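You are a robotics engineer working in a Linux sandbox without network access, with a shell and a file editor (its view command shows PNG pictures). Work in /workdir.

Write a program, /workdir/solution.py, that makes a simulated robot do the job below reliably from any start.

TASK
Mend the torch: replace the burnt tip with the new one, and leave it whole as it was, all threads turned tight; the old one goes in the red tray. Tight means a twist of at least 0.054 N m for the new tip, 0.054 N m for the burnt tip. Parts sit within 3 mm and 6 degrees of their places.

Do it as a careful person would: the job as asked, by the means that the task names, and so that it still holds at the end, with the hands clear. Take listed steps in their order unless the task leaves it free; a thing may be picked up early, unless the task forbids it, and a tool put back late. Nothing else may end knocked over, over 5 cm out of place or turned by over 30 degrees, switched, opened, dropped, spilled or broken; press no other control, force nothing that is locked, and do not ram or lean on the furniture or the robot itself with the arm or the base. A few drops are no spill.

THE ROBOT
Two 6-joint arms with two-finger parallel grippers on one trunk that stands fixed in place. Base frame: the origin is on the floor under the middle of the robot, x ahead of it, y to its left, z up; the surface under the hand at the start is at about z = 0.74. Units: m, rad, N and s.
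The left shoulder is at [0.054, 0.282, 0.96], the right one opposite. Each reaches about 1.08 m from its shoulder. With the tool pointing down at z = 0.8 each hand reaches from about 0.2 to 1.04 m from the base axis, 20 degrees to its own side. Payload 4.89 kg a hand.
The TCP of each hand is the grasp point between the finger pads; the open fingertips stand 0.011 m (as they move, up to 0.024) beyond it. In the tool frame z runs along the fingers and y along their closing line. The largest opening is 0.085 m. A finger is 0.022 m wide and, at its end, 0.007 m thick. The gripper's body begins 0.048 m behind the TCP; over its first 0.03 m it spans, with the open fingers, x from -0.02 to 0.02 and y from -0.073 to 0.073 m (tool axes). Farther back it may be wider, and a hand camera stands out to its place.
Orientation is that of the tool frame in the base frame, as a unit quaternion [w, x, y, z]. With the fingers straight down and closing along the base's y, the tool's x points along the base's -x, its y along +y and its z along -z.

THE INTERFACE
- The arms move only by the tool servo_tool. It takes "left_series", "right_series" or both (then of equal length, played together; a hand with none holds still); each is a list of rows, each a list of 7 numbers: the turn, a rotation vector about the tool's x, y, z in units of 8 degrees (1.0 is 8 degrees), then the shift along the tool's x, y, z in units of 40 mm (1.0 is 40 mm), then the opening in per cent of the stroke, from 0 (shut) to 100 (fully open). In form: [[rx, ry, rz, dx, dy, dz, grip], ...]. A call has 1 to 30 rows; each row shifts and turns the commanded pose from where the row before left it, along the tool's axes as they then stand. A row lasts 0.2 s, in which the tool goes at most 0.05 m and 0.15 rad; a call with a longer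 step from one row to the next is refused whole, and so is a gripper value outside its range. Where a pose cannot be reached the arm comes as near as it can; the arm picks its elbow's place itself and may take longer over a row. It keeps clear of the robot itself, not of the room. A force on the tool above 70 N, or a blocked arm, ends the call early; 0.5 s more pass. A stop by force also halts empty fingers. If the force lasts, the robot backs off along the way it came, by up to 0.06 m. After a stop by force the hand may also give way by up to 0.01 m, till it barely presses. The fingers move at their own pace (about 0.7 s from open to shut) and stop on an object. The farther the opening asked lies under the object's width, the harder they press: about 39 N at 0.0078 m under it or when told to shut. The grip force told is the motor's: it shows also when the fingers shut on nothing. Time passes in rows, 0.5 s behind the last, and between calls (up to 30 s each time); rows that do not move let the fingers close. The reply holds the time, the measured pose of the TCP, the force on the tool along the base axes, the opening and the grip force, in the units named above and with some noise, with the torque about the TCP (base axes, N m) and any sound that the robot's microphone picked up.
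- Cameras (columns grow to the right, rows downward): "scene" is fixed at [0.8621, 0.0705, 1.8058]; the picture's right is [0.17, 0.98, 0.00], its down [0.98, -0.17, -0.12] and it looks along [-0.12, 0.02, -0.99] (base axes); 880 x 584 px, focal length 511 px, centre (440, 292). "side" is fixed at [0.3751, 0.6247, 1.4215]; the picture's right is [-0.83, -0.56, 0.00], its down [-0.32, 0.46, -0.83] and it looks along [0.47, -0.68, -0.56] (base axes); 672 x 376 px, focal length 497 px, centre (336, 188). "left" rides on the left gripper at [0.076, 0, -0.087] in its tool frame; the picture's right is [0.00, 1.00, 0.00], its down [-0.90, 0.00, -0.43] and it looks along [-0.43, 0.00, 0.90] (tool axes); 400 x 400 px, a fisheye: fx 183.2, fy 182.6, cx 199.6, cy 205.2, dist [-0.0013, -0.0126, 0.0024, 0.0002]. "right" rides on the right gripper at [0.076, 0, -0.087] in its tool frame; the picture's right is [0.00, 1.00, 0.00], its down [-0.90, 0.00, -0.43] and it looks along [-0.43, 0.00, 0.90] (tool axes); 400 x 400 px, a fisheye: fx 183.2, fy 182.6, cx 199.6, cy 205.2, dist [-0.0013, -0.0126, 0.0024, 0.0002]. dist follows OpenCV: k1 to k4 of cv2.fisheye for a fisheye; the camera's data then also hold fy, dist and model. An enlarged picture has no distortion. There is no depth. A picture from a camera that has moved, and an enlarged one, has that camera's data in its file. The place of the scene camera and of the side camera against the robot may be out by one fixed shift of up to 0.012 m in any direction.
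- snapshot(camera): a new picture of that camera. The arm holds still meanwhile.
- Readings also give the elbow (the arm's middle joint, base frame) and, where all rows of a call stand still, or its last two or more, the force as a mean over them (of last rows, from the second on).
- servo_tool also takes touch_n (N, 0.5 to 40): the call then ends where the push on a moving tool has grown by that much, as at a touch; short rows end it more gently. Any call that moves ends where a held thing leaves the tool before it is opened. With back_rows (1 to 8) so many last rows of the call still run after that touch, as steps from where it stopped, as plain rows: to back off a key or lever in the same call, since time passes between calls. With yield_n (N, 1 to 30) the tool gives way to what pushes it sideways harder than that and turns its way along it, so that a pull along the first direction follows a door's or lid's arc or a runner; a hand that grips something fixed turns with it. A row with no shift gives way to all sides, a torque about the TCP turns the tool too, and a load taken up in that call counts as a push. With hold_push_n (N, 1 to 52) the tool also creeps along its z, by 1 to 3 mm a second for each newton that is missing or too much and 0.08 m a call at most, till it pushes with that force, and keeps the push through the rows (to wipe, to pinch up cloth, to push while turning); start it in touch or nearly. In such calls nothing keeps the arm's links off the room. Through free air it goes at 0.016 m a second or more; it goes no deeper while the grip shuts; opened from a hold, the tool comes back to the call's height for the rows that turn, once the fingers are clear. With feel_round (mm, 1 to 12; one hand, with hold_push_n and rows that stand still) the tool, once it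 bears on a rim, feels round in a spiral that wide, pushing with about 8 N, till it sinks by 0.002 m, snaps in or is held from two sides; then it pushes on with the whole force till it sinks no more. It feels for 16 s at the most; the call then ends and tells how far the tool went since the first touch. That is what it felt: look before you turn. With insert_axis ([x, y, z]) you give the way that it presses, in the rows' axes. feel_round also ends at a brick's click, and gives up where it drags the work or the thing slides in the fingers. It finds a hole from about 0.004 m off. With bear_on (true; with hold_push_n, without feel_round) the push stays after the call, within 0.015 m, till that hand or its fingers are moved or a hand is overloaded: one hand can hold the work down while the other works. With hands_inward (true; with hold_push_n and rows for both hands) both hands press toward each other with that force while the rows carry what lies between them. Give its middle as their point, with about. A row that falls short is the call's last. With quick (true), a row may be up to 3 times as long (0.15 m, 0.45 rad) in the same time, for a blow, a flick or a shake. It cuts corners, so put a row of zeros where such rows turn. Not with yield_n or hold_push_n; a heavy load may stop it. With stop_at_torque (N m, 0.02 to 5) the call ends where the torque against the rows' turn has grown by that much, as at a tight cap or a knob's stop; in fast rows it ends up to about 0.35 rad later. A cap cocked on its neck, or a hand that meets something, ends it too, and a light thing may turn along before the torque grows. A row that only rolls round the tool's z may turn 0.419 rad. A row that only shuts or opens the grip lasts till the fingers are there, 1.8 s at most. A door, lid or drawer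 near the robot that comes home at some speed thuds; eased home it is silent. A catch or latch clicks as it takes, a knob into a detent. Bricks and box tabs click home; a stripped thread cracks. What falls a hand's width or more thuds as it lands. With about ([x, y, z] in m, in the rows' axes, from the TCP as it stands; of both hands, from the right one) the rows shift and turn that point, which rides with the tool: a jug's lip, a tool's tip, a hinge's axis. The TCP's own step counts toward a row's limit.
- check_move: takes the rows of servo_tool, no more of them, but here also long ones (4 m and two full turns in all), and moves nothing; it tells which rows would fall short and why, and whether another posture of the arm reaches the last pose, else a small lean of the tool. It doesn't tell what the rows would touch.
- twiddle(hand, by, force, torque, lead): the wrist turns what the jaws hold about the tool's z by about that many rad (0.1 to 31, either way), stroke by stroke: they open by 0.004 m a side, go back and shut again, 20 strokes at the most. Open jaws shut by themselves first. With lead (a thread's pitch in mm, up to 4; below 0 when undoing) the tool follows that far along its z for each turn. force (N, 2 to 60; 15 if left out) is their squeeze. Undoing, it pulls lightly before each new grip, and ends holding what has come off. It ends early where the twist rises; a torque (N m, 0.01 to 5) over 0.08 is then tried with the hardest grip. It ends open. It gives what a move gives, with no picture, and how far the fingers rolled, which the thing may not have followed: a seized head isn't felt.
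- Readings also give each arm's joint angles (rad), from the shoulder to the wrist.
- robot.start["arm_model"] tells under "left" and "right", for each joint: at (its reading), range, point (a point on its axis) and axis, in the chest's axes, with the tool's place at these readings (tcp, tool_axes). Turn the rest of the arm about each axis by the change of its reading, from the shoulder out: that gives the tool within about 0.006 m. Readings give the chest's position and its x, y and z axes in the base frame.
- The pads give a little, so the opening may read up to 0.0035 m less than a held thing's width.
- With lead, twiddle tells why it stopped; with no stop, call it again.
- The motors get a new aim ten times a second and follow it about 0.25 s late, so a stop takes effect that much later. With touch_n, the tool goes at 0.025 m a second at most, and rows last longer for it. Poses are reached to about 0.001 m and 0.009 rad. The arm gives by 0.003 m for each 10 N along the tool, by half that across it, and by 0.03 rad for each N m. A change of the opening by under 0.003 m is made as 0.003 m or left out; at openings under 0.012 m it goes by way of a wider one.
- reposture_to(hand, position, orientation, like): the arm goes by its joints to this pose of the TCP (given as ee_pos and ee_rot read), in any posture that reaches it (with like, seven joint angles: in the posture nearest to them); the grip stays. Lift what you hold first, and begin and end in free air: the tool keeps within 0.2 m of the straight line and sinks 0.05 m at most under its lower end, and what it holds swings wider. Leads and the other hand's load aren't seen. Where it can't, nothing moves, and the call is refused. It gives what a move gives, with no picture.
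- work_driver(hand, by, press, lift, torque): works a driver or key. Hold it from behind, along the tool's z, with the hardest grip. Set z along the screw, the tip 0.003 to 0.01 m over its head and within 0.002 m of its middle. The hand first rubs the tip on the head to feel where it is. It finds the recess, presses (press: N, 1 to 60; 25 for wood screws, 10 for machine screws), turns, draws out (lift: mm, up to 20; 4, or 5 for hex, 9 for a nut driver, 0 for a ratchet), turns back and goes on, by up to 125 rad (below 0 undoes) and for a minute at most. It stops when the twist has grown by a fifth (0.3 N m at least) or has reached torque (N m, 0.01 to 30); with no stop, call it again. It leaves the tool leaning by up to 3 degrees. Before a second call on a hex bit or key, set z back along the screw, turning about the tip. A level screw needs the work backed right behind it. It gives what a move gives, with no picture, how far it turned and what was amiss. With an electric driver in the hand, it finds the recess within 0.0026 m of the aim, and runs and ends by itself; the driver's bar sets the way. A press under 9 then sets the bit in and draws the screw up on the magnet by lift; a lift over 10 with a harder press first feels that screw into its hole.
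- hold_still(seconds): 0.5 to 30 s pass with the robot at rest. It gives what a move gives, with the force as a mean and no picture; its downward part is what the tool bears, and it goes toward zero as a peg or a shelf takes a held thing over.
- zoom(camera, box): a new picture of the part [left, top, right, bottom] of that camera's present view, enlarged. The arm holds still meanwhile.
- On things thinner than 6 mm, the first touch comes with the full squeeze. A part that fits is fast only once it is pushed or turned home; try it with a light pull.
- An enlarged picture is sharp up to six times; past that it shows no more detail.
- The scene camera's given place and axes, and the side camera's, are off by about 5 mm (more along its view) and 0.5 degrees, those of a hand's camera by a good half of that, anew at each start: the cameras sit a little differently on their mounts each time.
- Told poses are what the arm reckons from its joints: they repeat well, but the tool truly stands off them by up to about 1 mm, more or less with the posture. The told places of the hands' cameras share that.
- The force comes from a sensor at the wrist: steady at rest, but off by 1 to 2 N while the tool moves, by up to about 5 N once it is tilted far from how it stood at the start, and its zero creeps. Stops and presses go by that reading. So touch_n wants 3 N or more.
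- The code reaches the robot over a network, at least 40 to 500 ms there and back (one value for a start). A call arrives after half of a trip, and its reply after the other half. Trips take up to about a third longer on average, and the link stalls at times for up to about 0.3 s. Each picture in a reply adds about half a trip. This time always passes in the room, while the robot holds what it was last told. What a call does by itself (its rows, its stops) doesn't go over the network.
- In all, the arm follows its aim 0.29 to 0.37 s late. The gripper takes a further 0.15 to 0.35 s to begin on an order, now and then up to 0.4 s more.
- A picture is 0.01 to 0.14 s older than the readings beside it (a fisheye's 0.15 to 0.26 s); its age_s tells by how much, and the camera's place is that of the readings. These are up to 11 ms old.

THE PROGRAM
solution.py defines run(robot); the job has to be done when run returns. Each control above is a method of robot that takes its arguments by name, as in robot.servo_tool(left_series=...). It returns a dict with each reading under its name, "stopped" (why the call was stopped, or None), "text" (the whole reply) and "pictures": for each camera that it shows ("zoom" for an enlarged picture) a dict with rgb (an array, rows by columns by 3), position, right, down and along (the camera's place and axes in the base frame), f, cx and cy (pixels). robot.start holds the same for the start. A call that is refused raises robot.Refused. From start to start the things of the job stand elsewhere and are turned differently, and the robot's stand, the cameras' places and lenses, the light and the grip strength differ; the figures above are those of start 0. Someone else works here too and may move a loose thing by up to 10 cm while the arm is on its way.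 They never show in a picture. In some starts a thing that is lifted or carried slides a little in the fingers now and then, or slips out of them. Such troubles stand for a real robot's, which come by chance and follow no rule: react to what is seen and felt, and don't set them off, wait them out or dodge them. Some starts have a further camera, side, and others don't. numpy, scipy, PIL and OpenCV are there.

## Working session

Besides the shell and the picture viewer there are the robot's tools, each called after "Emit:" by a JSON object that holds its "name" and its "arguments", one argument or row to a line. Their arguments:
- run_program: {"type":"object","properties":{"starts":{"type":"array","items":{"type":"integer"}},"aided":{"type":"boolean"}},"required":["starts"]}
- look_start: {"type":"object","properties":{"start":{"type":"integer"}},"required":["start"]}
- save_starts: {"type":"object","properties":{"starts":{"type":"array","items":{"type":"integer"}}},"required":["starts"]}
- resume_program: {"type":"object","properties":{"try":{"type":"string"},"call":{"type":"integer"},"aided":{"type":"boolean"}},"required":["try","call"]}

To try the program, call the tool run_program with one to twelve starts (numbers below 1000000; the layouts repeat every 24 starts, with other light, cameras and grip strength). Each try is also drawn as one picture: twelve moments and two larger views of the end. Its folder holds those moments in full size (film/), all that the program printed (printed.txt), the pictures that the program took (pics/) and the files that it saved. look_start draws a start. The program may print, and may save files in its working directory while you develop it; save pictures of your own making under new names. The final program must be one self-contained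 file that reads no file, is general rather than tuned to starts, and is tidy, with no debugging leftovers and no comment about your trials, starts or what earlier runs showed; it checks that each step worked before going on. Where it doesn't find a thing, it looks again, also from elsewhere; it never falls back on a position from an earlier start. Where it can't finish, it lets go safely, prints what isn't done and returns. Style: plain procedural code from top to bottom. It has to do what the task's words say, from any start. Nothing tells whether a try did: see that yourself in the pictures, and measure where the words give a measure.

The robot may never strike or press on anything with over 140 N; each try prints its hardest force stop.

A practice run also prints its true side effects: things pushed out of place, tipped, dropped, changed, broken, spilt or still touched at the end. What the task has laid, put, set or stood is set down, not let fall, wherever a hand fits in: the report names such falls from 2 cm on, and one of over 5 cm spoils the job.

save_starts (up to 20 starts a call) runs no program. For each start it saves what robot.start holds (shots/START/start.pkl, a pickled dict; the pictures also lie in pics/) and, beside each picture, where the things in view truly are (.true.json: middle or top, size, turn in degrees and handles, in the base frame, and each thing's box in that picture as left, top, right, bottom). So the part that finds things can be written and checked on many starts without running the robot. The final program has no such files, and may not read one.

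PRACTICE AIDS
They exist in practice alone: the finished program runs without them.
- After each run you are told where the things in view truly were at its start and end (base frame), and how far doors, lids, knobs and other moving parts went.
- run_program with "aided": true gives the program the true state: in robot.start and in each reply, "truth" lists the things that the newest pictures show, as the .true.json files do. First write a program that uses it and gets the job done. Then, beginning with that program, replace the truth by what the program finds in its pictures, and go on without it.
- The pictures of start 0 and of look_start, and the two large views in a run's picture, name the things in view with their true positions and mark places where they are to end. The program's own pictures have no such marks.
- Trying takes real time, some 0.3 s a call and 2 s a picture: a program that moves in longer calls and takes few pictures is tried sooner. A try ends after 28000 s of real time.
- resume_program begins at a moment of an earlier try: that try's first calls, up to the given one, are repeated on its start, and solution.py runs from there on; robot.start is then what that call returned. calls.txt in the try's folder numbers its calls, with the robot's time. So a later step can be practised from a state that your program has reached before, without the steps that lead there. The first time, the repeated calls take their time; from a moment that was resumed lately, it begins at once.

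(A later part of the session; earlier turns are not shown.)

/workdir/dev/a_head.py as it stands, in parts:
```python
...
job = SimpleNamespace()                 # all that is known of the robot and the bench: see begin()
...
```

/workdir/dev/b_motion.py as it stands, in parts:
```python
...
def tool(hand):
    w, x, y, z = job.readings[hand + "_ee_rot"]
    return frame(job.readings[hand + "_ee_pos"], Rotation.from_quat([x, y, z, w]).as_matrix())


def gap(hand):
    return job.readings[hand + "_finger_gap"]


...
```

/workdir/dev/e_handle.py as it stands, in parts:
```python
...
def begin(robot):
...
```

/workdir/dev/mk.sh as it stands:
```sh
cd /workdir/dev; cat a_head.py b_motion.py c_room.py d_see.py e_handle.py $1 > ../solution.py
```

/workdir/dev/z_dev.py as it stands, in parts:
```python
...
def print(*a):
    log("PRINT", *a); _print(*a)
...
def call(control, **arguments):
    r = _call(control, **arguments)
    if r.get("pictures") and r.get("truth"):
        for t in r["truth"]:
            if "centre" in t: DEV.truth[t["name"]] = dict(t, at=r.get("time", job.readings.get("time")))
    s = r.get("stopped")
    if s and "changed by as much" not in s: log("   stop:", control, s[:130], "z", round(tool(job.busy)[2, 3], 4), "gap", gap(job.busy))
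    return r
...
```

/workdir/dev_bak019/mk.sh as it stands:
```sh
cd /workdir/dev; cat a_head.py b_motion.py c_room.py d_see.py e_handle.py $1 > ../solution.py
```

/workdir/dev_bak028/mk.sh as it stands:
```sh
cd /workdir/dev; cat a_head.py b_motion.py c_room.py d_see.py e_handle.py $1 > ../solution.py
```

View /tmp/a.png

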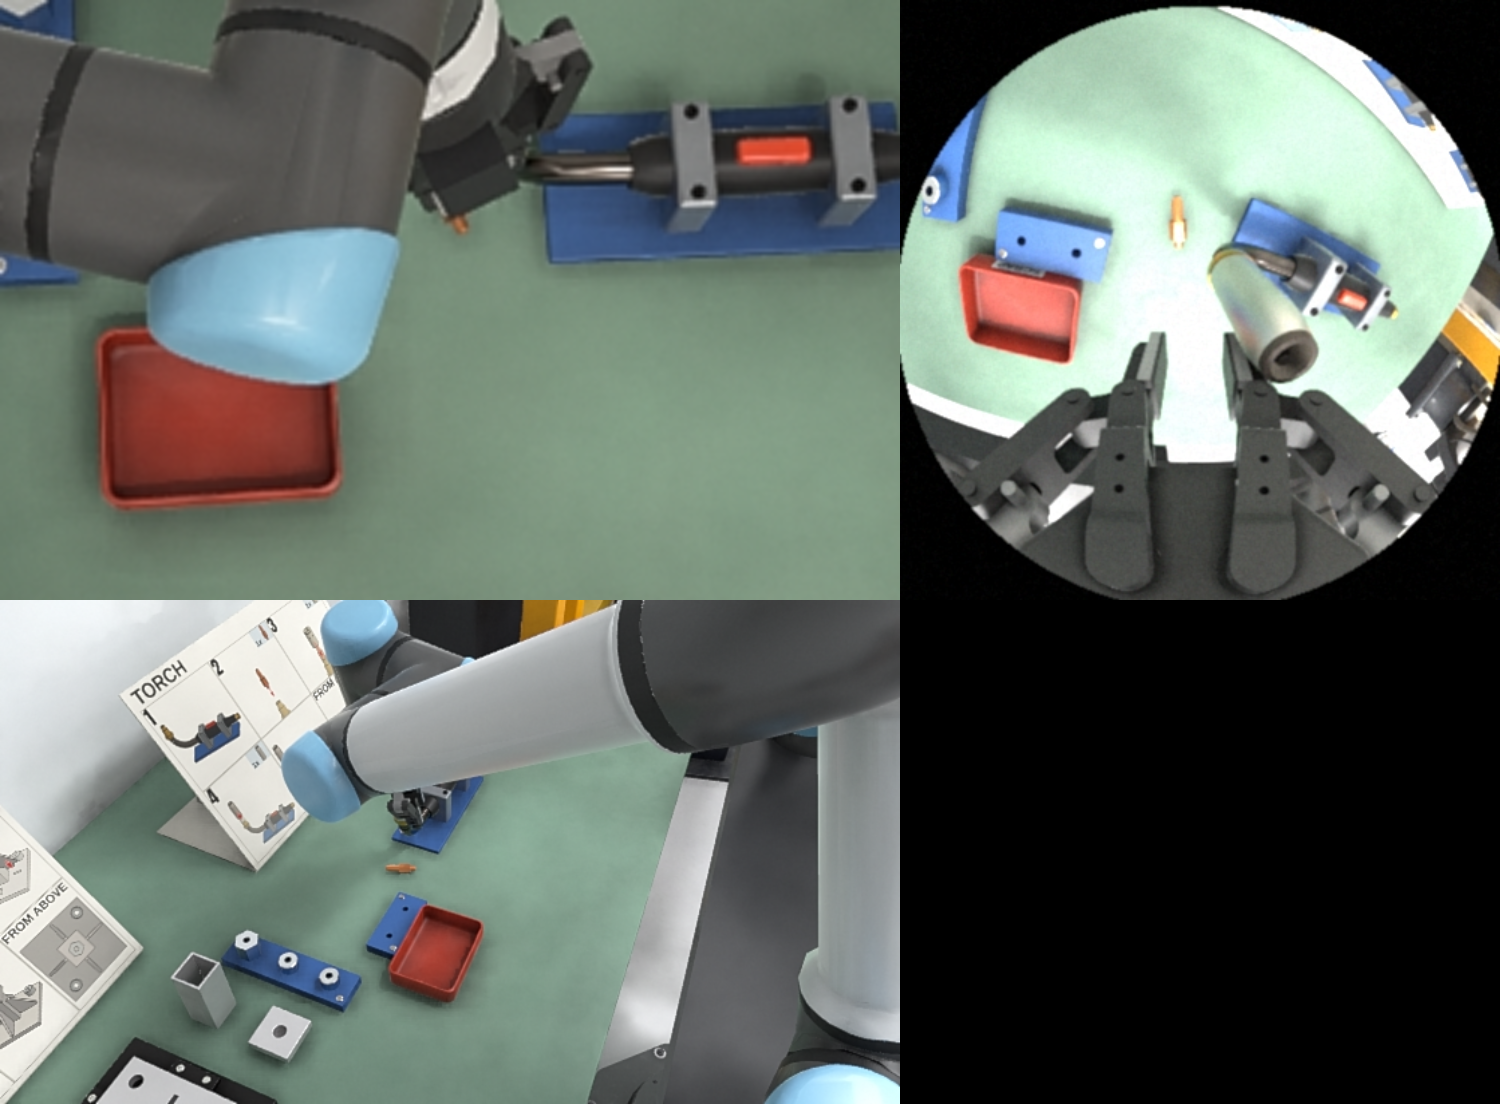

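```bash
cd /workdir; cut -c1-200 runs/028_start29/log.txt | sed -n 1,75p
```

```text
    27 survey 0
   116 head True left moved [-0.5 -3.8] mount [1.  2.8 4.9] + [-1.1 -0.5 -0.5] err [0.5 0.2]
   136 fit new tip 0.98 err [ 0.6  0.6 -0.2] yaw -40/140.0 tilt 76/75 at [736. -65. 750.]
   136 take new tip
   136    grip left span 0.012 open 0.036 stands False room 4.5 away [ 0.  0. 50.] axis in hand [-83.3  -0.   55.3] cpu 17
   164    there new tip 1.01
   178    stop: servo_tool stopped in row 1 (left hand): the held thing left the tool; the commanded pose is now the measured one z 0.7703 gap 0.0
   178 PRINT Trying again: the fingers missed the new tip
   195 fit new tip 0.99 err [ 0.2 -0.2  0.2] yaw -67/152.0 tilt 78/79 at [738. -72. 749.]
   195 take new tip
   195    grip left span 0.012 open 0.03 stands False room 0.3 away [ 0.  0. 50.] axis in hand [71.8  0.  69.6] cpu 27
   237    there new tip 0.94
   240 PRINT Trying again: the fingers met something on the way to the new tip
   257 fit new tip 0.97 err [ 0.2 -0.3  0.3] yaw -67/152.0 tilt 78/79 at [738. -72. 749.]
   257 take new tip
   257    grip left span 0.012 open 0.033 stands False room 0.4 away [ 0.  0. 50.] axis in hand [-95.8  -0.   28.6] cpu 26
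   292    there new tip 1.03
   303 PRINT Trying again: the fingers met something on the way to the new tip
   318 fit new tip 1.03 err [ 0.2 -0.1  0.3] yaw -67/152.0 tilt 78/79 at [738. -72. 749.]
   318 take new tip
   318    grip left span 0.012 open 0.035 stands False room 0.6 away [ 0.  0. 50.] axis in hand [88.3  0.  46.9] cpu 28
   354    there new tip 0.96
   367 PRINT Trying again: the fingers missed the new tip
   386 fit new tip 0.96 err [0.1 0.3 0.5] yaw -94/-94.0 tilt 90/90 at [736. -72. 746.]
   386 take new tip
   386    grip left span 0.044 open 0.06 stands False room 3.4 away [ 0.  0. 50.] axis in hand [ -0.7 100.   -0.8] cpu 24
   420    there new tip 0.96
   440    held left new tip gap 0.0439 off(tool) [ 0.  -0.5  0.9] tilt 90/90 tcp [726.1 -70.9 814.8]
   440 put_aside new tip
   448    held left new tip gap 0.0439 off(tool) [-0.2  0.2  0.4] tilt 90/90 tcp [620.8 -29.9 815.7]
   460    held left new tip gap 0.0439 off(tool) [-0.  -0.4  1.2] tilt 90/91 tcp [621.  -30.5 765. ]
   479 fit new tip 1.01 err [-0.3  0.   0.5] yaw -89/-90.0 tilt 90/90 at [631. -30. 746.]
   479 take new tip
   479    grip left span 0.012 open 0.028 stands True room 30.0 away [ 0.  0. 50.] axis in hand [-71.1  -0.  -70.3] cpu 0
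   489    there new tip 0.95
   504    held left new tip gap 0.014 off(tool) [-0.5 -0.6  0.3] tilt 90/90 tcp [630.6 -37.2 817.9]
   504 put_aside new tip
   515    held left new tip gap 0.014 off(tool) [-0.9 -0.4  0.5] tilt 0/1 tcp [609.8 -30.8 820.3]
   523    held left new tip gap 0.014 off(tool) [-1.  -0.1  0.3] tilt 1/1 tcp [609.8 -29.9 768.8]
   541 fit new tip 0.92 err [0.3 0.8 0. ] yaw -0/-180.0 tilt 0/0 at [631. -30. 762.]
   561 fit shroud 1.12 err [ 0.3  0.3 -0.8] yaw 180/-90.0 tilt 0/0 at [785.  20. 870.]
   561 take shroud
   561    grip left span 0.027 open 0.043 stands True room 8.3 away [ 0.  0. 80.] axis in hand [  -0.   -0. -100.] cpu 0
   568    there shroud 1.12
   582    slide -0.2 score 0.69 bias 0.0
   587    held left shroud gap 0.0269 off(tool) [-0.8 -0.4  0.2] tilt 0/0 tcp [785.4  19.8 956.7]
   587    slide 1.3 score 0.66 bias -0.2
   587    there diffuser 0.91
   587 put_aside shroud
   597    held left shroud gap 0.0269 off(tool) [-0.9  0.4 -0.3] tilt 0/0 tcp [599.6  89.9 832.2]
   597    slide 1.0 score 0.66 bias -0.2
   610    held left shroud gap 0.0269 off(tool) [-0.9 -0.1 -0.7] tilt 0/0 tcp [600.1  89.9 781.8]
   610    slide 1.5 score 0.67 bias -0.2
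   628 fit shroud 1.13 err [0.3 0.7 0.5] yaw 180/-89.0 tilt 0/0 at [600.  89. 774.]
   650 fit diffuser 0.94 err [ 0.4  0.4 -0.4] yaw 180/-90.0 tilt 0/0 at [785.  20. 870.]
   650 take diffuser
   650    grip left span 0.02 open 0.036 stands True room 8.5 away [ 0.  0. 80.] axis in hand [  -0.   -0. -100.] cpu 0
   656    there diffuser 1.01
   674    slide 0.3 score 0.52 bias 0.0
   680    held left diffuser gap 0.0196 off(tool) [-1.   0.7 -0.6] tilt 0/0 tcp [785.3  21.  962.4]
   680    slide 0.8 score 0.64 bias 0.3
   680 put_aside diffuser
   689    held left diffuser gap 0.0196 off(tool) [-1.1  0.8 -1.4] tilt 0/1 tcp [ 629.9 -150.7  820.6]
   689    slide 0.5 score 0.51 bias 0.3
   700    held left diffuser gap 0.0196 off(tool) [-1.3  0.  -0.9] tilt 0/0 tcp [ 630.6 -149.8  769.1]
   700    slide 0.8 score 0.53 bias 0.3
   718 fit diffuser 0.89 err [0.5 0.8 0. ] yaw 180/-120.0 tilt 0/0 at [ 630. -151.  757.]
   738 fit burnt tip 1.03 err [ 0.7  0.4 -0.2] yaw -0/-90.0 tilt 0/0 at [785.  20. 879.]
   751 tray moved [-3.  0.] err [0. 1.]
   751 discard burnt tip
   751 take burnt tip
   751    grip left span 0.012 open 0.028 stands True room 9.2 away [ 0.  0. 80.] axis in hand [   0.   -0. -100.] cpu 0
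   758    there burnt tip 1.10
   768    slide 2.5 score 0.66 bias 0.0
   900    stop: twiddle it has come off its thread and is still held z 0.9029 gap 0.014
```

```bash
cd /workdir; cut -c1-200 runs/028_start35/log.txt | grep -v slide | sed -n 14,90p
```

```text
   232    there new tip 0.97
   253    held right new tip gap 0.0141 off(tool) [-0.9 -0.5 -0.4] tilt 90/90 tcp [688.4 -53.6 817.7]
   253 put_aside new tip
   265    held right new tip gap 0.0123 off(tool) [-0.6  0.1 -1.3] tilt 0/1 tcp [672.8 -50.1 820.1]
   274    held right new tip gap 0.0123 off(tool) [-0.5 -0.5 -0.6] tilt 0/0 tcp [672.7 -49.5 768.7]
   293 fit new tip 0.92 err [-0.1 -0.1  0. ] yaw -0/118.0 tilt 0/0 at [690. -60. 762.]
   309 fit shroud 1.15 err [-0.5 -0.1 -0.7] yaw -0/-90.0 tilt 0/0 at [835. -30. 870.]
   309 take shroud
   309    grip right span 0.027 open 0.043 stands True room 8.4 away [ 0.  0. 80.] axis in hand [   0.    0. -100.] cpu 0
   317    there shroud 0.96
   342    held right shroud gap 0.0268 off(tool) [-0.3 -0.9 31.8] tilt 0/1 tcp [834.2 -29.9 956.3]
   342    there diffuser 0.45
   342 put_aside shroud
   354    held right shroud gap 0.0268 off(tool) [-0.5 -1.6 32.7] tilt 0/2 tcp [660.4  59.6 833.2]
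   359 PRINT Trying again: the shroud met something on its way down
   361 put_aside shroud
   367    held right shroud gap 0.0268 off(tool) [-0.3 -0.8 31.8] tilt 0/2 tcp [659.9  59.9 832.3]
   372 PRINT Trying again: the shroud met something on its way down
   374 put_aside shroud
   380    held right shroud gap 0.0268 off(tool) [-0.2 -0.  32. ] tilt 0/1 tcp [660.1  59.9 832.5]
   386 PRINT Trying again: the shroud met something on its way down
   387 put_aside shroud
   393    held right shroud gap 0.0268 off(tool) [-0.   0.4  9.9] tilt 0/1 tcp [660.1  60.  856.7]
   401    held right shroud gap 0.0268 off(tool) [-0.2  0.3 -0.9] tilt 0/0 tcp [660.3  60.2 814.4]
   421 fit shroud 1.09 err [-0.6 -0.1  0.5] yaw -0/6.0 tilt 0/0 at [660.  60. 774.]
   439 fit diffuser 1.11 err [-0.2 -0.1 -1. ] yaw -0/-87.0 tilt 0/0 at [835. -30. 870.]
   439 take diffuser
   439    grip right span 0.02 open 0.036 stands True room 8.8 away [ 0.  0. 80.] axis in hand [   0.    0. -100.] cpu 0
   446    there diffuser 1.20
   468    held right diffuser gap 0.0196 off(tool) [-0.7 -1.1 -0.9] tilt 0/0 tcp [834.7 -30.1 962.1]
   468 put_aside diffuser
   478    held right diffuser gap 0.0196 off(tool) [-0.7 -0.4 -0.6] tilt 0/0 tcp [ 690.3 -180.5  821.4]
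   492    held right diffuser gap 0.0196 off(tool) [-0.5 -0.4 -0.7] tilt 0/0 tcp [ 690.4 -180.2  769.3]
   511 fit diffuser 0.81 err [-0.3 -0.2  0. ] yaw -0/-87.0 tilt 0/0 at [ 691. -180.  757.]
   529 fit burnt tip 1.03 err [-0.3 -0.5  0. ] yaw -0/-90.0 tilt 0/0 at [835. -30. 879.]
   545 tray moved [-3.  0.] err [-1.  0.]
   545 discard burnt tip
   545 take burnt tip
   545    grip right span 0.012 open 0.028 stands True room 9.1 away [ 0.  0. 80.] axis in hand [  -0.   -0. -100.] cpu 0
   554    there burnt tip 0.90
   685    stop: twiddle it has come off its thread and is still held z 0.9026 gap 0.0123
   690    held right burnt tip gap 0.0123 off(tool) [0.7 1.  2.6] tilt 0/0 tcp [834.5 -30.  982.6]
   700 tray moved [3. 0.] err [2. 0.]
   709    held right burnt tip gap 0.0123 off(tool) [0.4 0.2 1.8] tilt 28/28 tcp [901.   95.2 826. ]
   718    held right burnt tip gap 0.0123 off(tool) [1.1 0.4 1.9] tilt 29/29 tcp [900.3  95.2 777.9]
   742 fit burnt tip 0.98 err [-0.  -0.6 -1. ] yaw -121/150.0 tilt 90/90 at [890.  97. 750.]
   765 tray moved [-3.  0.] err [-1.  0.]
   781 fit new tip 0.93 err [-0.3 -0.3  0. ] yaw 180/118.0 tilt 0/0 at [690. -60. 762.]
   781 install new tip
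   781 take new tip
   781    grip right span 0.012 open 0.028 stands True room 30.0 away [ 0.  0. 80.] axis in hand [   0.    0. -100.] cpu 0
   788    there new tip 0.97
   807    held right new tip gap 0.0141 off(tool) [-0.2 -0.  -0.3] tilt 0/0 tcp [689.9 -60.2 854.7]
   813    held right new tip gap 0.0141 off(tool) [ 0.1 -0.3 -0.4] tilt 0/1 tcp [834.8 -29.7 977.6]
   837    stop: servo_tool stopped in row 5 (right hand): it sank and bears again, or is held from two sides; the commanded pose is now the measured one z 0.8969 gap 0.0141
   837    held right new tip gap 0.0141 off(tool) [-0.4 -0.5 -0.1] tilt 1/0 tcp [834.3 -30.  896.9]
   943    stop: twiddle the twist at the wrist rose to the torque asked for z 0.8921 gap 0.0211
   961 fit new tip 0.95 err [-0.5 -0.5 -0.2] yaw -0/123.0 tilt 0/0 at [835. -30. 879.]
   976 fit diffuser 0.81 err [-0.4 -0.2  0. ] yaw -0/-87.0 tilt 0/0 at [ 691. -180.  757.]
   976 install diffuser
   976 take diffuser
   976    grip right span 0.02 open 0.036 stands True room 30.0 away [ 0.  0. 80.] axis in hand [  -0.   -0. -100.] cpu 0
   984    there diffuser 0.92
  1008    held right diffuser gap 0.0196 off(tool) [ 0.3 -0.2  0.3] tilt 0/0 tcp [ 690.1 -180.3  850.3]
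  1015    held right diffuser gap 0.0196 off(tool) [ 0.7  0.6 -0.3] tilt 0/0 tcp [835.4 -30.7 962.7]
  1036    stop: servo_tool stopped in row 5 (right hand): it sank and bears again, or is held from two sides; the commanded pose is now the measured one z 0.883 gap 0.0196
  1036    held right diffuser gap 0.0196 off(tool) [-0.   0.9 -0. ] tilt 0/0 tcp [835.1 -29.9 883. ]
  1056 fit diffuser 1.13 err [ 0.1  0.1 -1. ] yaw 180/-88.0 tilt 0/0 at [835. -30. 870.]
  1072 fit shroud 1.09 err [-0.7 -0.   0.5] yaw 180/6.0 tilt 0/0 at [660.  60. 774.]
  1072 install shroud
  1072 take shroud
  1072    grip right span 0.027 open 0.043 stands True room 30.0 away [ 0.  0. 80.] axis in hand [  -0.    0. -100.] cpu 0
  1080    there shroud 1.11
  1105    held right shroud gap 0.0268 off(tool) [0.6 0.7 0.5] tilt 0/0 tcp [658.8  59.9 862. ]
  1112    held right shroud gap 0.0268 off(tool) [0.4 0.2 0.6] tilt 0/0 tcp [834.8 -30.6 956.1]
  1127    stop: servo_tool stopped in row 5 (right hand): it sank and bears again, or is held from two sides; the commanded pose is now the measured one z 0.8772 gap 0.0268
  1127    held right shroud gap 0.0268 off(tool) [ 0.7  0.8 -0.3] tilt 1/1 tcp [834.8 -28.8 877.2]
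```

```bash
cd /workdir; cut -c1-200 runs/028_start29/log.txt | sed -n 75,140p; echo; cut -c1-200 runs/028_start35/log.txt | grep -n "" | sed -n 24,52p; cat dev/showhand.py dev/showfit.py
```

```text
   900    stop: twiddle it has come off its thread and is still held z 0.9029 gap 0.014
   904    held left burnt tip gap 0.014 off(tool) [ 0.2 -0.4  1.9] tilt 0/0 tcp [784.6  19.8 983.9]
   904    slide 3.8 score 0.74 bias 2.5
   917 tray moved [0. 0.] err [0. 1.]
   929    held left burnt tip gap 0.014 off(tool) [-0.   0.8  0.8] tilt 29/29 tcp [816.7 164.5 825.8]
   929    slide 2.5 score 0.54 bias 2.5
   942    held left burnt tip gap 0.014 off(tool) [ 0.5 -0.   0.9] tilt 29/29 tcp [816.2 164.2 777.3]
   942    slide 3.8 score 0.44 bias 2.5
   965 fit burnt tip 0.99 err [ 0.5  0.2 -0. ] yaw -117/-125.0 tilt 90/90 at [800. 166. 750.]
   979 tray moved [0. 0.] err [0. 1.]
   994 fit new tip 0.86 err [0.2 0.6 0. ] yaw 180/-180.0 tilt 0/0 at [631. -30. 762.]
   994 install new tip
   994 take new tip
   994    grip left span 0.012 open 0.028 stands True room 30.0 away [ 0.  0. 80.] axis in hand [   0.    0. -100.] cpu 0
  1000    there new tip 0.86
  1016    slide 1.5 score 0.90 bias 0.0
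  1021    held left new tip gap 0.0124 off(tool) [-0.1  0.4  0.4] tilt 0/0 tcp [631.4 -29.  855.4]
  1021    slide 2.0 score 0.88 bias 1.5
  1028    held left new tip gap 0.0124 off(tool) [-0.2 -0.2  0. ] tilt 0/1 tcp [784.9  19.7 978. ]
  1028    slide 2.3 score 0.99 bias 1.5
  1044    stop: servo_tool stopped in row 5 (left hand): it sank and bears again, or is held from two sides; the commanded pose is now the measured one z 0.8971 gap 0.0124
  1044    held left new tip gap 0.0124 off(tool) [-0.4 -0.2  0.1] tilt 1/0 tcp [784.9  19.6 897.1]
  1044    slide 1.8 score 1.00 bias 1.5
  1151    stop: twiddle the twist at the wrist rose to the torque asked for z 0.8935 gap 0.0191
  1168 fit new tip 1.03 err [0.7 0.3 0.2] yaw -0/-150.0 tilt 0/0 at [785.  20. 879.]
  1182 fit diffuser 0.81 err [0.6 0.6 0. ] yaw 180/-120.0 tilt 0/0 at [ 630. -151.  757.]
  1182 install diffuser
  1182 take diffuser
  1182    grip left span 0.02 open 0.036 stands True room 30.0 away [ 0.  0. 80.] axis in hand [   0.   -0. -100.] cpu 0
  1190    there diffuser 1.14
  1204 PRINT Trying again: the fingers missed the diffuser
  1221 fit diffuser 0.09 err [49.5 16.5  8.3] yaw 180/-117.0 tilt 0/0 at [ 558. -189.  757.]
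  1221    FIT BAD
  1238 fit diffuser 0.36 err [221.2 205.8 101.1] yaw -0/-117.0 tilt 0/0 at [ 558. -189.  757.]
  1238    FIT BAD
  1238 survey 0
  1320 fit diffuser 0.28 err [204.4 106.3  -7. ] yaw -1/-117.0 tilt 90/0 at [ 558. -189.  757.]
  1320    FIT BAD
  1336 fit diffuser 0.86 err [0.2 0.3 0. ] yaw 180/-117.0 tilt 0/0 at [ 558. -189.  757.]
  1336 install diffuser
  1336 take diffuser
  1336    grip left span 0.02 open 0.036 stands True room 30.0 away [ 0.  0. 80.] axis in hand [   0.   -0. -100.] cpu 0
  1343    there diffuser 1.16
  1355    slide 2.0 score 0.65 bias 0.0
  1360    held left diffuser gap 0.0196 off(tool) [0.1 0.2 0.2] tilt 0/0 tcp [ 558.2 -188.2  850.2]
  1360    slide 2.5 score 0.67 bias 2.0
  1368    held left diffuser gap 0.0196 off(tool) [ 0.9 -0.1 -0.4] tilt 0/0 tcp [786.4  19.8 962.6]
  1368    slide 2.0 score 0.74 bias 2.0
  1384    stop: servo_tool stopped in row 5 (left hand): it sank and bears again, or is held from two sides; the commanded pose is now the measured one z 0.883 gap 0.0196
  1384    held left diffuser gap 0.0196 off(tool) [ 0.4  0.2 -0. ] tilt 1/1 tcp [784.2  20.3 883. ]
  1384    slide 1.8 score 0.71 bias 2.0
  1403 fit diffuser 1.04 err [ 0.1  0.2 -0.4] yaw 180/-88.0 tilt 0/0 at [785.  20. 870.]
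  1417 fit shroud 1.13 err [0.3 0.6 0.5] yaw 180/-89.0 tilt 0/0 at [600.  89. 774.]
  1417 install shroud
  1417 take shroud
  1417    grip left span 0.027 open 0.043 stands True room 30.0 away [ 0.  0. 80.] axis in hand [  -0.    0. -100.] cpu 0
  1425    there shroud 1.04
  1442    slide 1.8 score 0.88 bias 0.0
  1447    held left shroud gap 0.0269 off(tool) [-0.1  0.6 -0.3] tilt 0/0 tcp [600.8  89.6 862.2]
  1447    slide 2.0 score 0.89 bias 1.8
  1454    held left shroud gap 0.0269 off(tool) [-0.2 -0.2 -0.4] tilt 0/0 tcp [785.3  19.9 957.1]
  1454    slide 1.8 score 0.86 bias 1.8
  1466    stop: servo_tool stopped in row 5 (left hand): it sank and bears again, or is held from two sides; the commanded pose is now the measured one z 0.8767 gap 0.0269
  1466    held left shroud gap 0.0269 off(tool) [0.4 0.  0.2] tilt 1/0 tcp [784.6  19.8 876.7]
  1466    slide 2.3 score 0.81 bias 1.8
  1485 fit shroud 1.17 err [ 0.5 -0.1 -1.2] yaw -0/-90.0 tilt 0/0 at [785.  20. 870.]

24:   336    slide 1.5 score 0.75 bias 0.0
25:   342    held right shroud gap 0.0268 off(tool) [-0.3 -0.9 31.8] tilt 0/1 tcp [834.2 -29.9 956.3]
26:   342    slide 24.8 score 0.27 bias 1.5
27:   342    there diffuser 0.45
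28:   342 put_aside shroud
29:   354    held right shroud gap 0.0268 off(tool) [-0.5 -1.6 32.7] tilt 0/2 tcp [660.4  59.6 833.2]
30:   354    slide 22.8 score 0.24 bias 1.5
31:   359 PRINT Trying again: the shroud met something on its way down
32:   361 put_aside shroud
33:   367    held right shroud gap 0.0268 off(tool) [-0.3 -0.8 31.8] tilt 0/2 tcp [659.9  59.9 832.3]
34:   367    slide 21.5 score 0.24 bias 1.5
35:   372 PRINT Trying again: the shroud met something on its way down
36:   374 put_aside shroud
37:   380    held right shroud gap 0.0268 off(tool) [-0.2 -0.  32. ] tilt 0/1 tcp [660.1  59.9 832.5]
38:   380    slide 24.8 score 0.33 bias 1.5
39:   386 PRINT Trying again: the shroud met something on its way down
40:   387 put_aside shroud
41:   393    held right shroud gap 0.0268 off(tool) [-0.   0.4  9.9] tilt 0/1 tcp [660.1  60.  856.7]
42:   393    slide 11.0 score 0.60 bias 1.5
43:   401    held right shroud gap 0.0268 off(tool) [-0.2  0.3 -0.9] tilt 0/0 tcp [660.3  60.2 814.4]
44:   401    slide 1.3 score 0.55 bias 1.5
45:   421 fit shroud 1.09 err [-0.6 -0.1  0.5] yaw -0/6.0 tilt 0/0 at [660.  60. 774.]
46:   439 fit diffuser 1.11 err [-0.2 -0.1 -1. ] yaw -0/-87.0 tilt 0/0 at [835. -30. 870.]
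47:   439 take diffuser
48:   439    grip right span 0.02 open 0.036 stands True room 8.8 away [ 0.  0. 80.] axis in hand [   0.    0. -100.] cpu 0
49:   446    there diffuser 1.20
50:   462    slide 1.5 score 0.63 bias 0.0
51:   468    held right diffuser gap 0.0196 off(tool) [-0.7 -1.1 -0.9] tilt 0/0 tcp [834.7 -30.1 962.1]
52:   468    slide 1.8 score 0.69 bias 1.5
exec(open('/workdir/dev/off.py').read())
D=pickle.load(open(sys.argv[1]+'/dev.pkl','rb')); idx=[int(i) for i in sys.argv[2:]] or range(len(D['hands']))
sheet([label(draw(P[D['hands'][i]['name']],D['hands'][i]['view'],D['hands'][i]['tool']@D['hands'][i]['in_hand']),f"{i} {D['hands'][i]['name']}") for i in idx],4)
exec(open('/workdir/dev/off.py').read())
D=pickle.load(open(sys.argv[1]+'/dev.pkl','rb')); idx=[int(i) for i in sys.argv[2:]] or range(len(D['fits']))
ims=[label(draw(P[D['fits'][i]['name']],v,D['fits'][i]['pose']),f"{i} {D['fits'][i]['name']} {D['fits'][i]['score']:.2f}") for i in idx for v in D['fits'][i]['views']]
sheet(ims,4 if len(ims)<=12 else 6,w=None if len(ims)<=12 else 300)
```

```bash
cd /workdir; python3 dev/showfit.py runs/028_start29 0 1 4; cp /tmp/a.png /tmp/b.png; python3 dev/showhand.py runs/028_start35 2 3 4 5 6 7 8 9; grep -n "" runs/028_start35/calls.txt | awk '$2>320 && $2<345'; grep -l "" runs/*_start5/log.txt; for f in runs/*_start5/log.txt; do echo $f; grep -m3 "fit new tip\|Trying" $f | cut -c1-150; done
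```

```text
121:121 322.9 s servo_tool
122:122 324.2 s servo_tool
123:123 325.6 s servo_tool
124:124 326.9 s servo_tool
125:125 329.9 s servo_tool
126:126 331.2 s servo_tool
127:127 332.5 s servo_tool
128:128 333.8 s servo_tool
129:129 336.1 s servo_tool
130:130 336.6 s snapshot
131:131 337.4 s zoom
132:132 342.1 s servo_tool
133:133 342.7 s snapshot
134:134 343.4 s zoom
135:135 344.2 s snapshot
136:136 344.9 s zoom
runs/017_start5/log.txt
runs/018_start5/log.txt
runs/019_start5/log.txt
runs/020_start5/log.txt
runs/017_start5/log.txt
   115 fit new tip 0.98 err [ 0.   0.2 -0. ] yaw -40/140.0 tilt 75/75 at [736. -65. 750.]
   115 PRINT Trying again: the new tip can't be reached
   132 fit new tip 0.99 err [ 0.4 -0.  -0.1] yaw -40/140.0 tilt 75/75 at [736. -65. 750.]
runs/018_start5/log.txt
   117 fit new tip 1.02 err [ 0.4 -0.1 -0.1] yaw -40/140.0 tilt 75/75 at [736. -65. 750.]
   154 PRINT Trying again: there is no room to put the new tip down
   159 PRINT Trying again: there is no room to put the new tip down
runs/019_start5/log.txt
   115 fit new tip 1.02 err [ 0.3 -0.3 -0. ] yaw -40/140.0 tilt 75/75 at [736. -65. 750.]
   175 fit new tip 0.98 err [-0.3 -0.4  0.5] yaw -29/-29.0 tilt 90/90 at [629.  -1. 746.]
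   265 fit new tip 0.94 err [0.3 0.2 0. ] yaw -0/-151.0 tilt 0/0 at [630.   0. 762.]
runs/020_start5/log.txt
   118 fit new tip 1.01 err [ 0.2 -0.2  0. ] yaw -40/140.0 tilt 74/75 at [736. -65. 750.]
   185 fit new tip 0.96 err [ 0.7 -0.6  0.5] yaw -31/-30.0 tilt 90/90 at [629.   0. 746.]
   268 fit new tip 0.92 err [ 0.  -0.2  0. ] yaw -0/-150.0 tilt 0/0 at [630.  -1. 762.]
```

View /tmp/b.png

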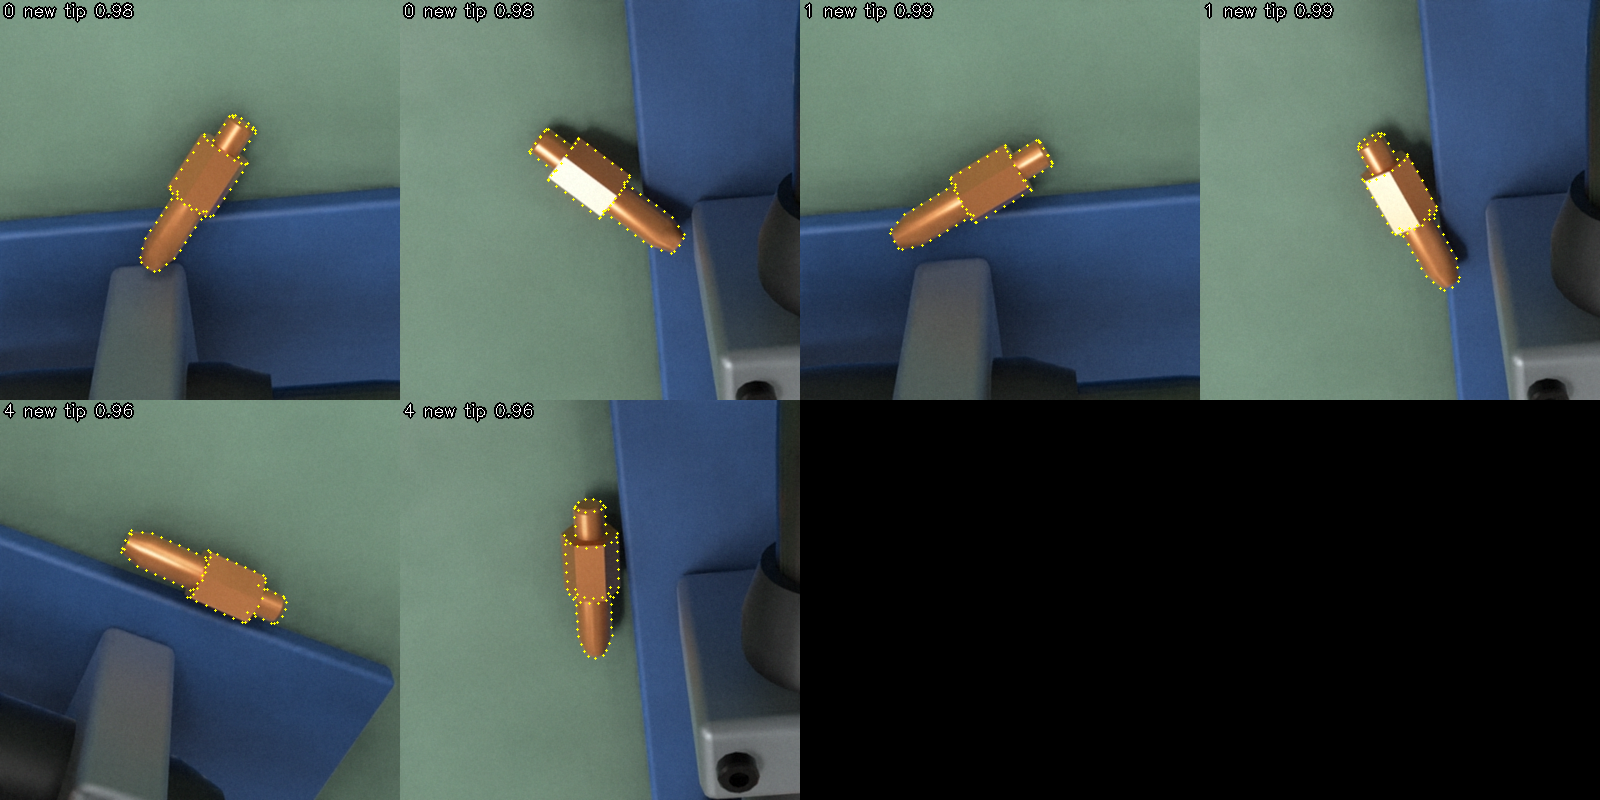

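View /tmp/a.png

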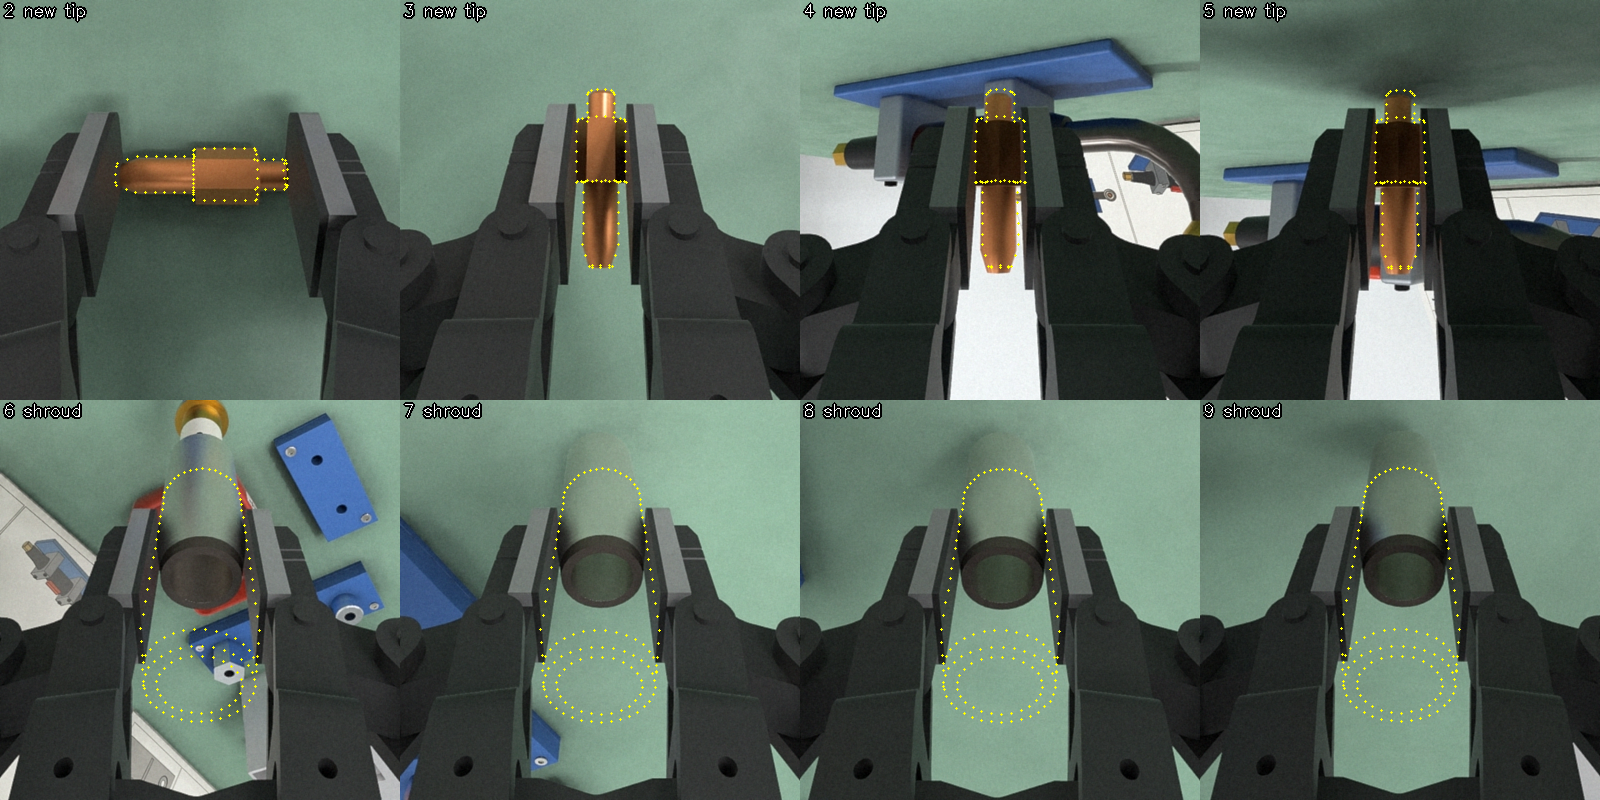

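```bash
cd /workdir; cat > dev/x4.py <<'E'

np.set_printoptions(precision=1, suppress=True, linewidth=200)
def show(tag, hand):
    r = call("snapshot", camera=hand); f = job.readings
    print(tag, tool(hand)[:3, 3] * 1e3, "F", np.array(f[hand + "_contact_force"]), "grip", f[hand + "_grip_force"], gap(hand), [(t["name"][:5], np.array(t["centre"]) * 1e3, t["tilt"]) for t in r["truth"] if t["name"] in ("torch shroud", "gas diffuser") and "centre" in t])
def run(robot):
    begin(robot); hand = job.busy = "right"; job.opening[hand] = 0.0; call("hold_still", seconds=0.5)
    home = tool(hand); show("start", hand)
    for k in range(16):
        call("servo_tool", **{hand + "_series": [[0, 0, 0, 0, 0, -0.125, 0]]}); show("step", hand)
E
sh dev/mk.sh x4.py
```

```text
(no output)
```

Emit:
{"name": "resume_program", "arguments": {
  "try": "028_start35",
  "call": 129,
  "aided": true
}}

```text
start 35: the program ran to its end; ended at 375 s after 34 calls; force stops 0; side effects: torch nozzle is still touched; picture: runs/030_start35/film.png
truly, at the start (base frame, m): new tip middle [0.759, -0.07, 0.746], turned 94.0 degrees; torch shroud middle [0.835, -0.03, 0.87], turned -90.0 degrees; red tray top [0.895, 0.09, 0.744], turned -90.0 degrees
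truly, at the end (base frame, m): gas diffuser middle [0.836, -0.03, 0.87], turned -90.0 degrees; new tip middle [0.69, -0.06, 0.762], turned 118.0 degrees; torch shroud middle [0.835, -0.031, 0.921], turned -90.0 degrees; red tray top [0.895, 0.09, 0.744], turned -90.0 degrees; red tray middle [0.895, 0.09, 0.755], turned -90.0 degrees; leaflet middle [1.113, -0.065, 0.873], turned -81.0 degrees; round bush middle [0.825, 0.21, 0.759], turned -90.0 degrees; round bush middle [0.885, 0.21, 0.759], turned -90.0 degrees; hexagon boss middle [0.945, 0.21, 0.764], turned -90.0 degrees; upright square tube middle [0.945, 0.295, 0.785], turned -90.0 degrees; square end piece middle [0.845, 0.295, 0.75], turned -90.0 degrees
start [834.4 -30.2 876.7] F [-0.8  1.   0.7] grip 38.2 0.0268 [('torch', array([835., -30., 870.]), 0)]
step [834.4 -30.2 876.8] F [  0.    1.  -11.3] grip 38.0 0.0268 [('torch', array([835., -30., 870.]), 0)]
step [834.6 -30.1 887.1] F [-2.7 -0.4 -5. ] grip 37.7 0.0268 [('torch', array([835., -30., 880.]), 0)]
step [834.  -29.9 891.8] F [-0.3  0.3 -1.6] grip 37.7 0.0268 [('torch', array([835., -30., 884.]), 0)]
step [833.7 -29.7 896.9] F [-1.   0.8 -1.7] grip 37.9 0.0268 [('torch', array([834., -30., 890.]), 0)]
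step [833.8 -29.8 901.8] F [-1.3  0.6 -1.8] grip 37.6 0.0268 [('torch', array([835., -30., 894.]), 0)]
step [834.  -29.7 906.9] F [-0.6  0.1 -1.4] grip 37.6 0.0268 [('torch', array([835., -30., 900.]), 0)]
step [834.  -29.8 912.3] F [-1.4  0.7 -2. ] grip 37.9 0.0268 [('gas d', array([835., -30., 870.]), 0), ('torch', array([835., -30., 905.]), 0)]
step [834.1 -29.7 917.3] F [-0.2  1.1  0.9] grip 38.0 0.0268 [('torch', array([835., -30., 882.]), 1)]
step [834.1 -29.7 921.1] F [-1.   0.2 -2. ] grip 38.0 0.0268 [('torch', array([835., -30., 886.]), 1)]
step [834.2 -29.7 925.9] F [-1.  -0.1 -1.7] grip 38.1 0.0268 [('torch', array([835., -30., 891.]), 1)]
step [834.4 -29.7 931.3] F [-0.9  0.4 -1.9] grip 38.0 0.0268 [('torch', array([835., -30., 896.]), 1)]
step [834.3 -29.6 935.8] F [-1.   0.5 -1.4] grip 37.5 0.0268 [('torch', array([835., -30., 901.]), 1)]
step [834.1 -30.7 941.2] F [-0.6  0.5 -1.2] grip 37.4 0.0268 [('torch', array([835., -31., 906.]), 1)]
step [834.2 -30.4 946. ] F [-0.7  0.5 -2.3] grip 37.7 0.0268 [('gas d', array([836., -30., 870.]), 0), ('torch', array([835., -31., 911.]), 1)]
step [834.4 -30.6 951.3] F [-0.1  0.3 -2.1] grip 38.2 0.0268 [('gas d', array([836., -30., 870.]), 0), ('torch', array([835., -31., 916.]), 1)]
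step [834.2 -30.4 956.2] F [-1.2  0.4 -1.7] grip 37.8 0.0268 [('gas d', array([836., -30., 870.]), 0), ('torch', array([835., -31., 921.]), 1)]
```

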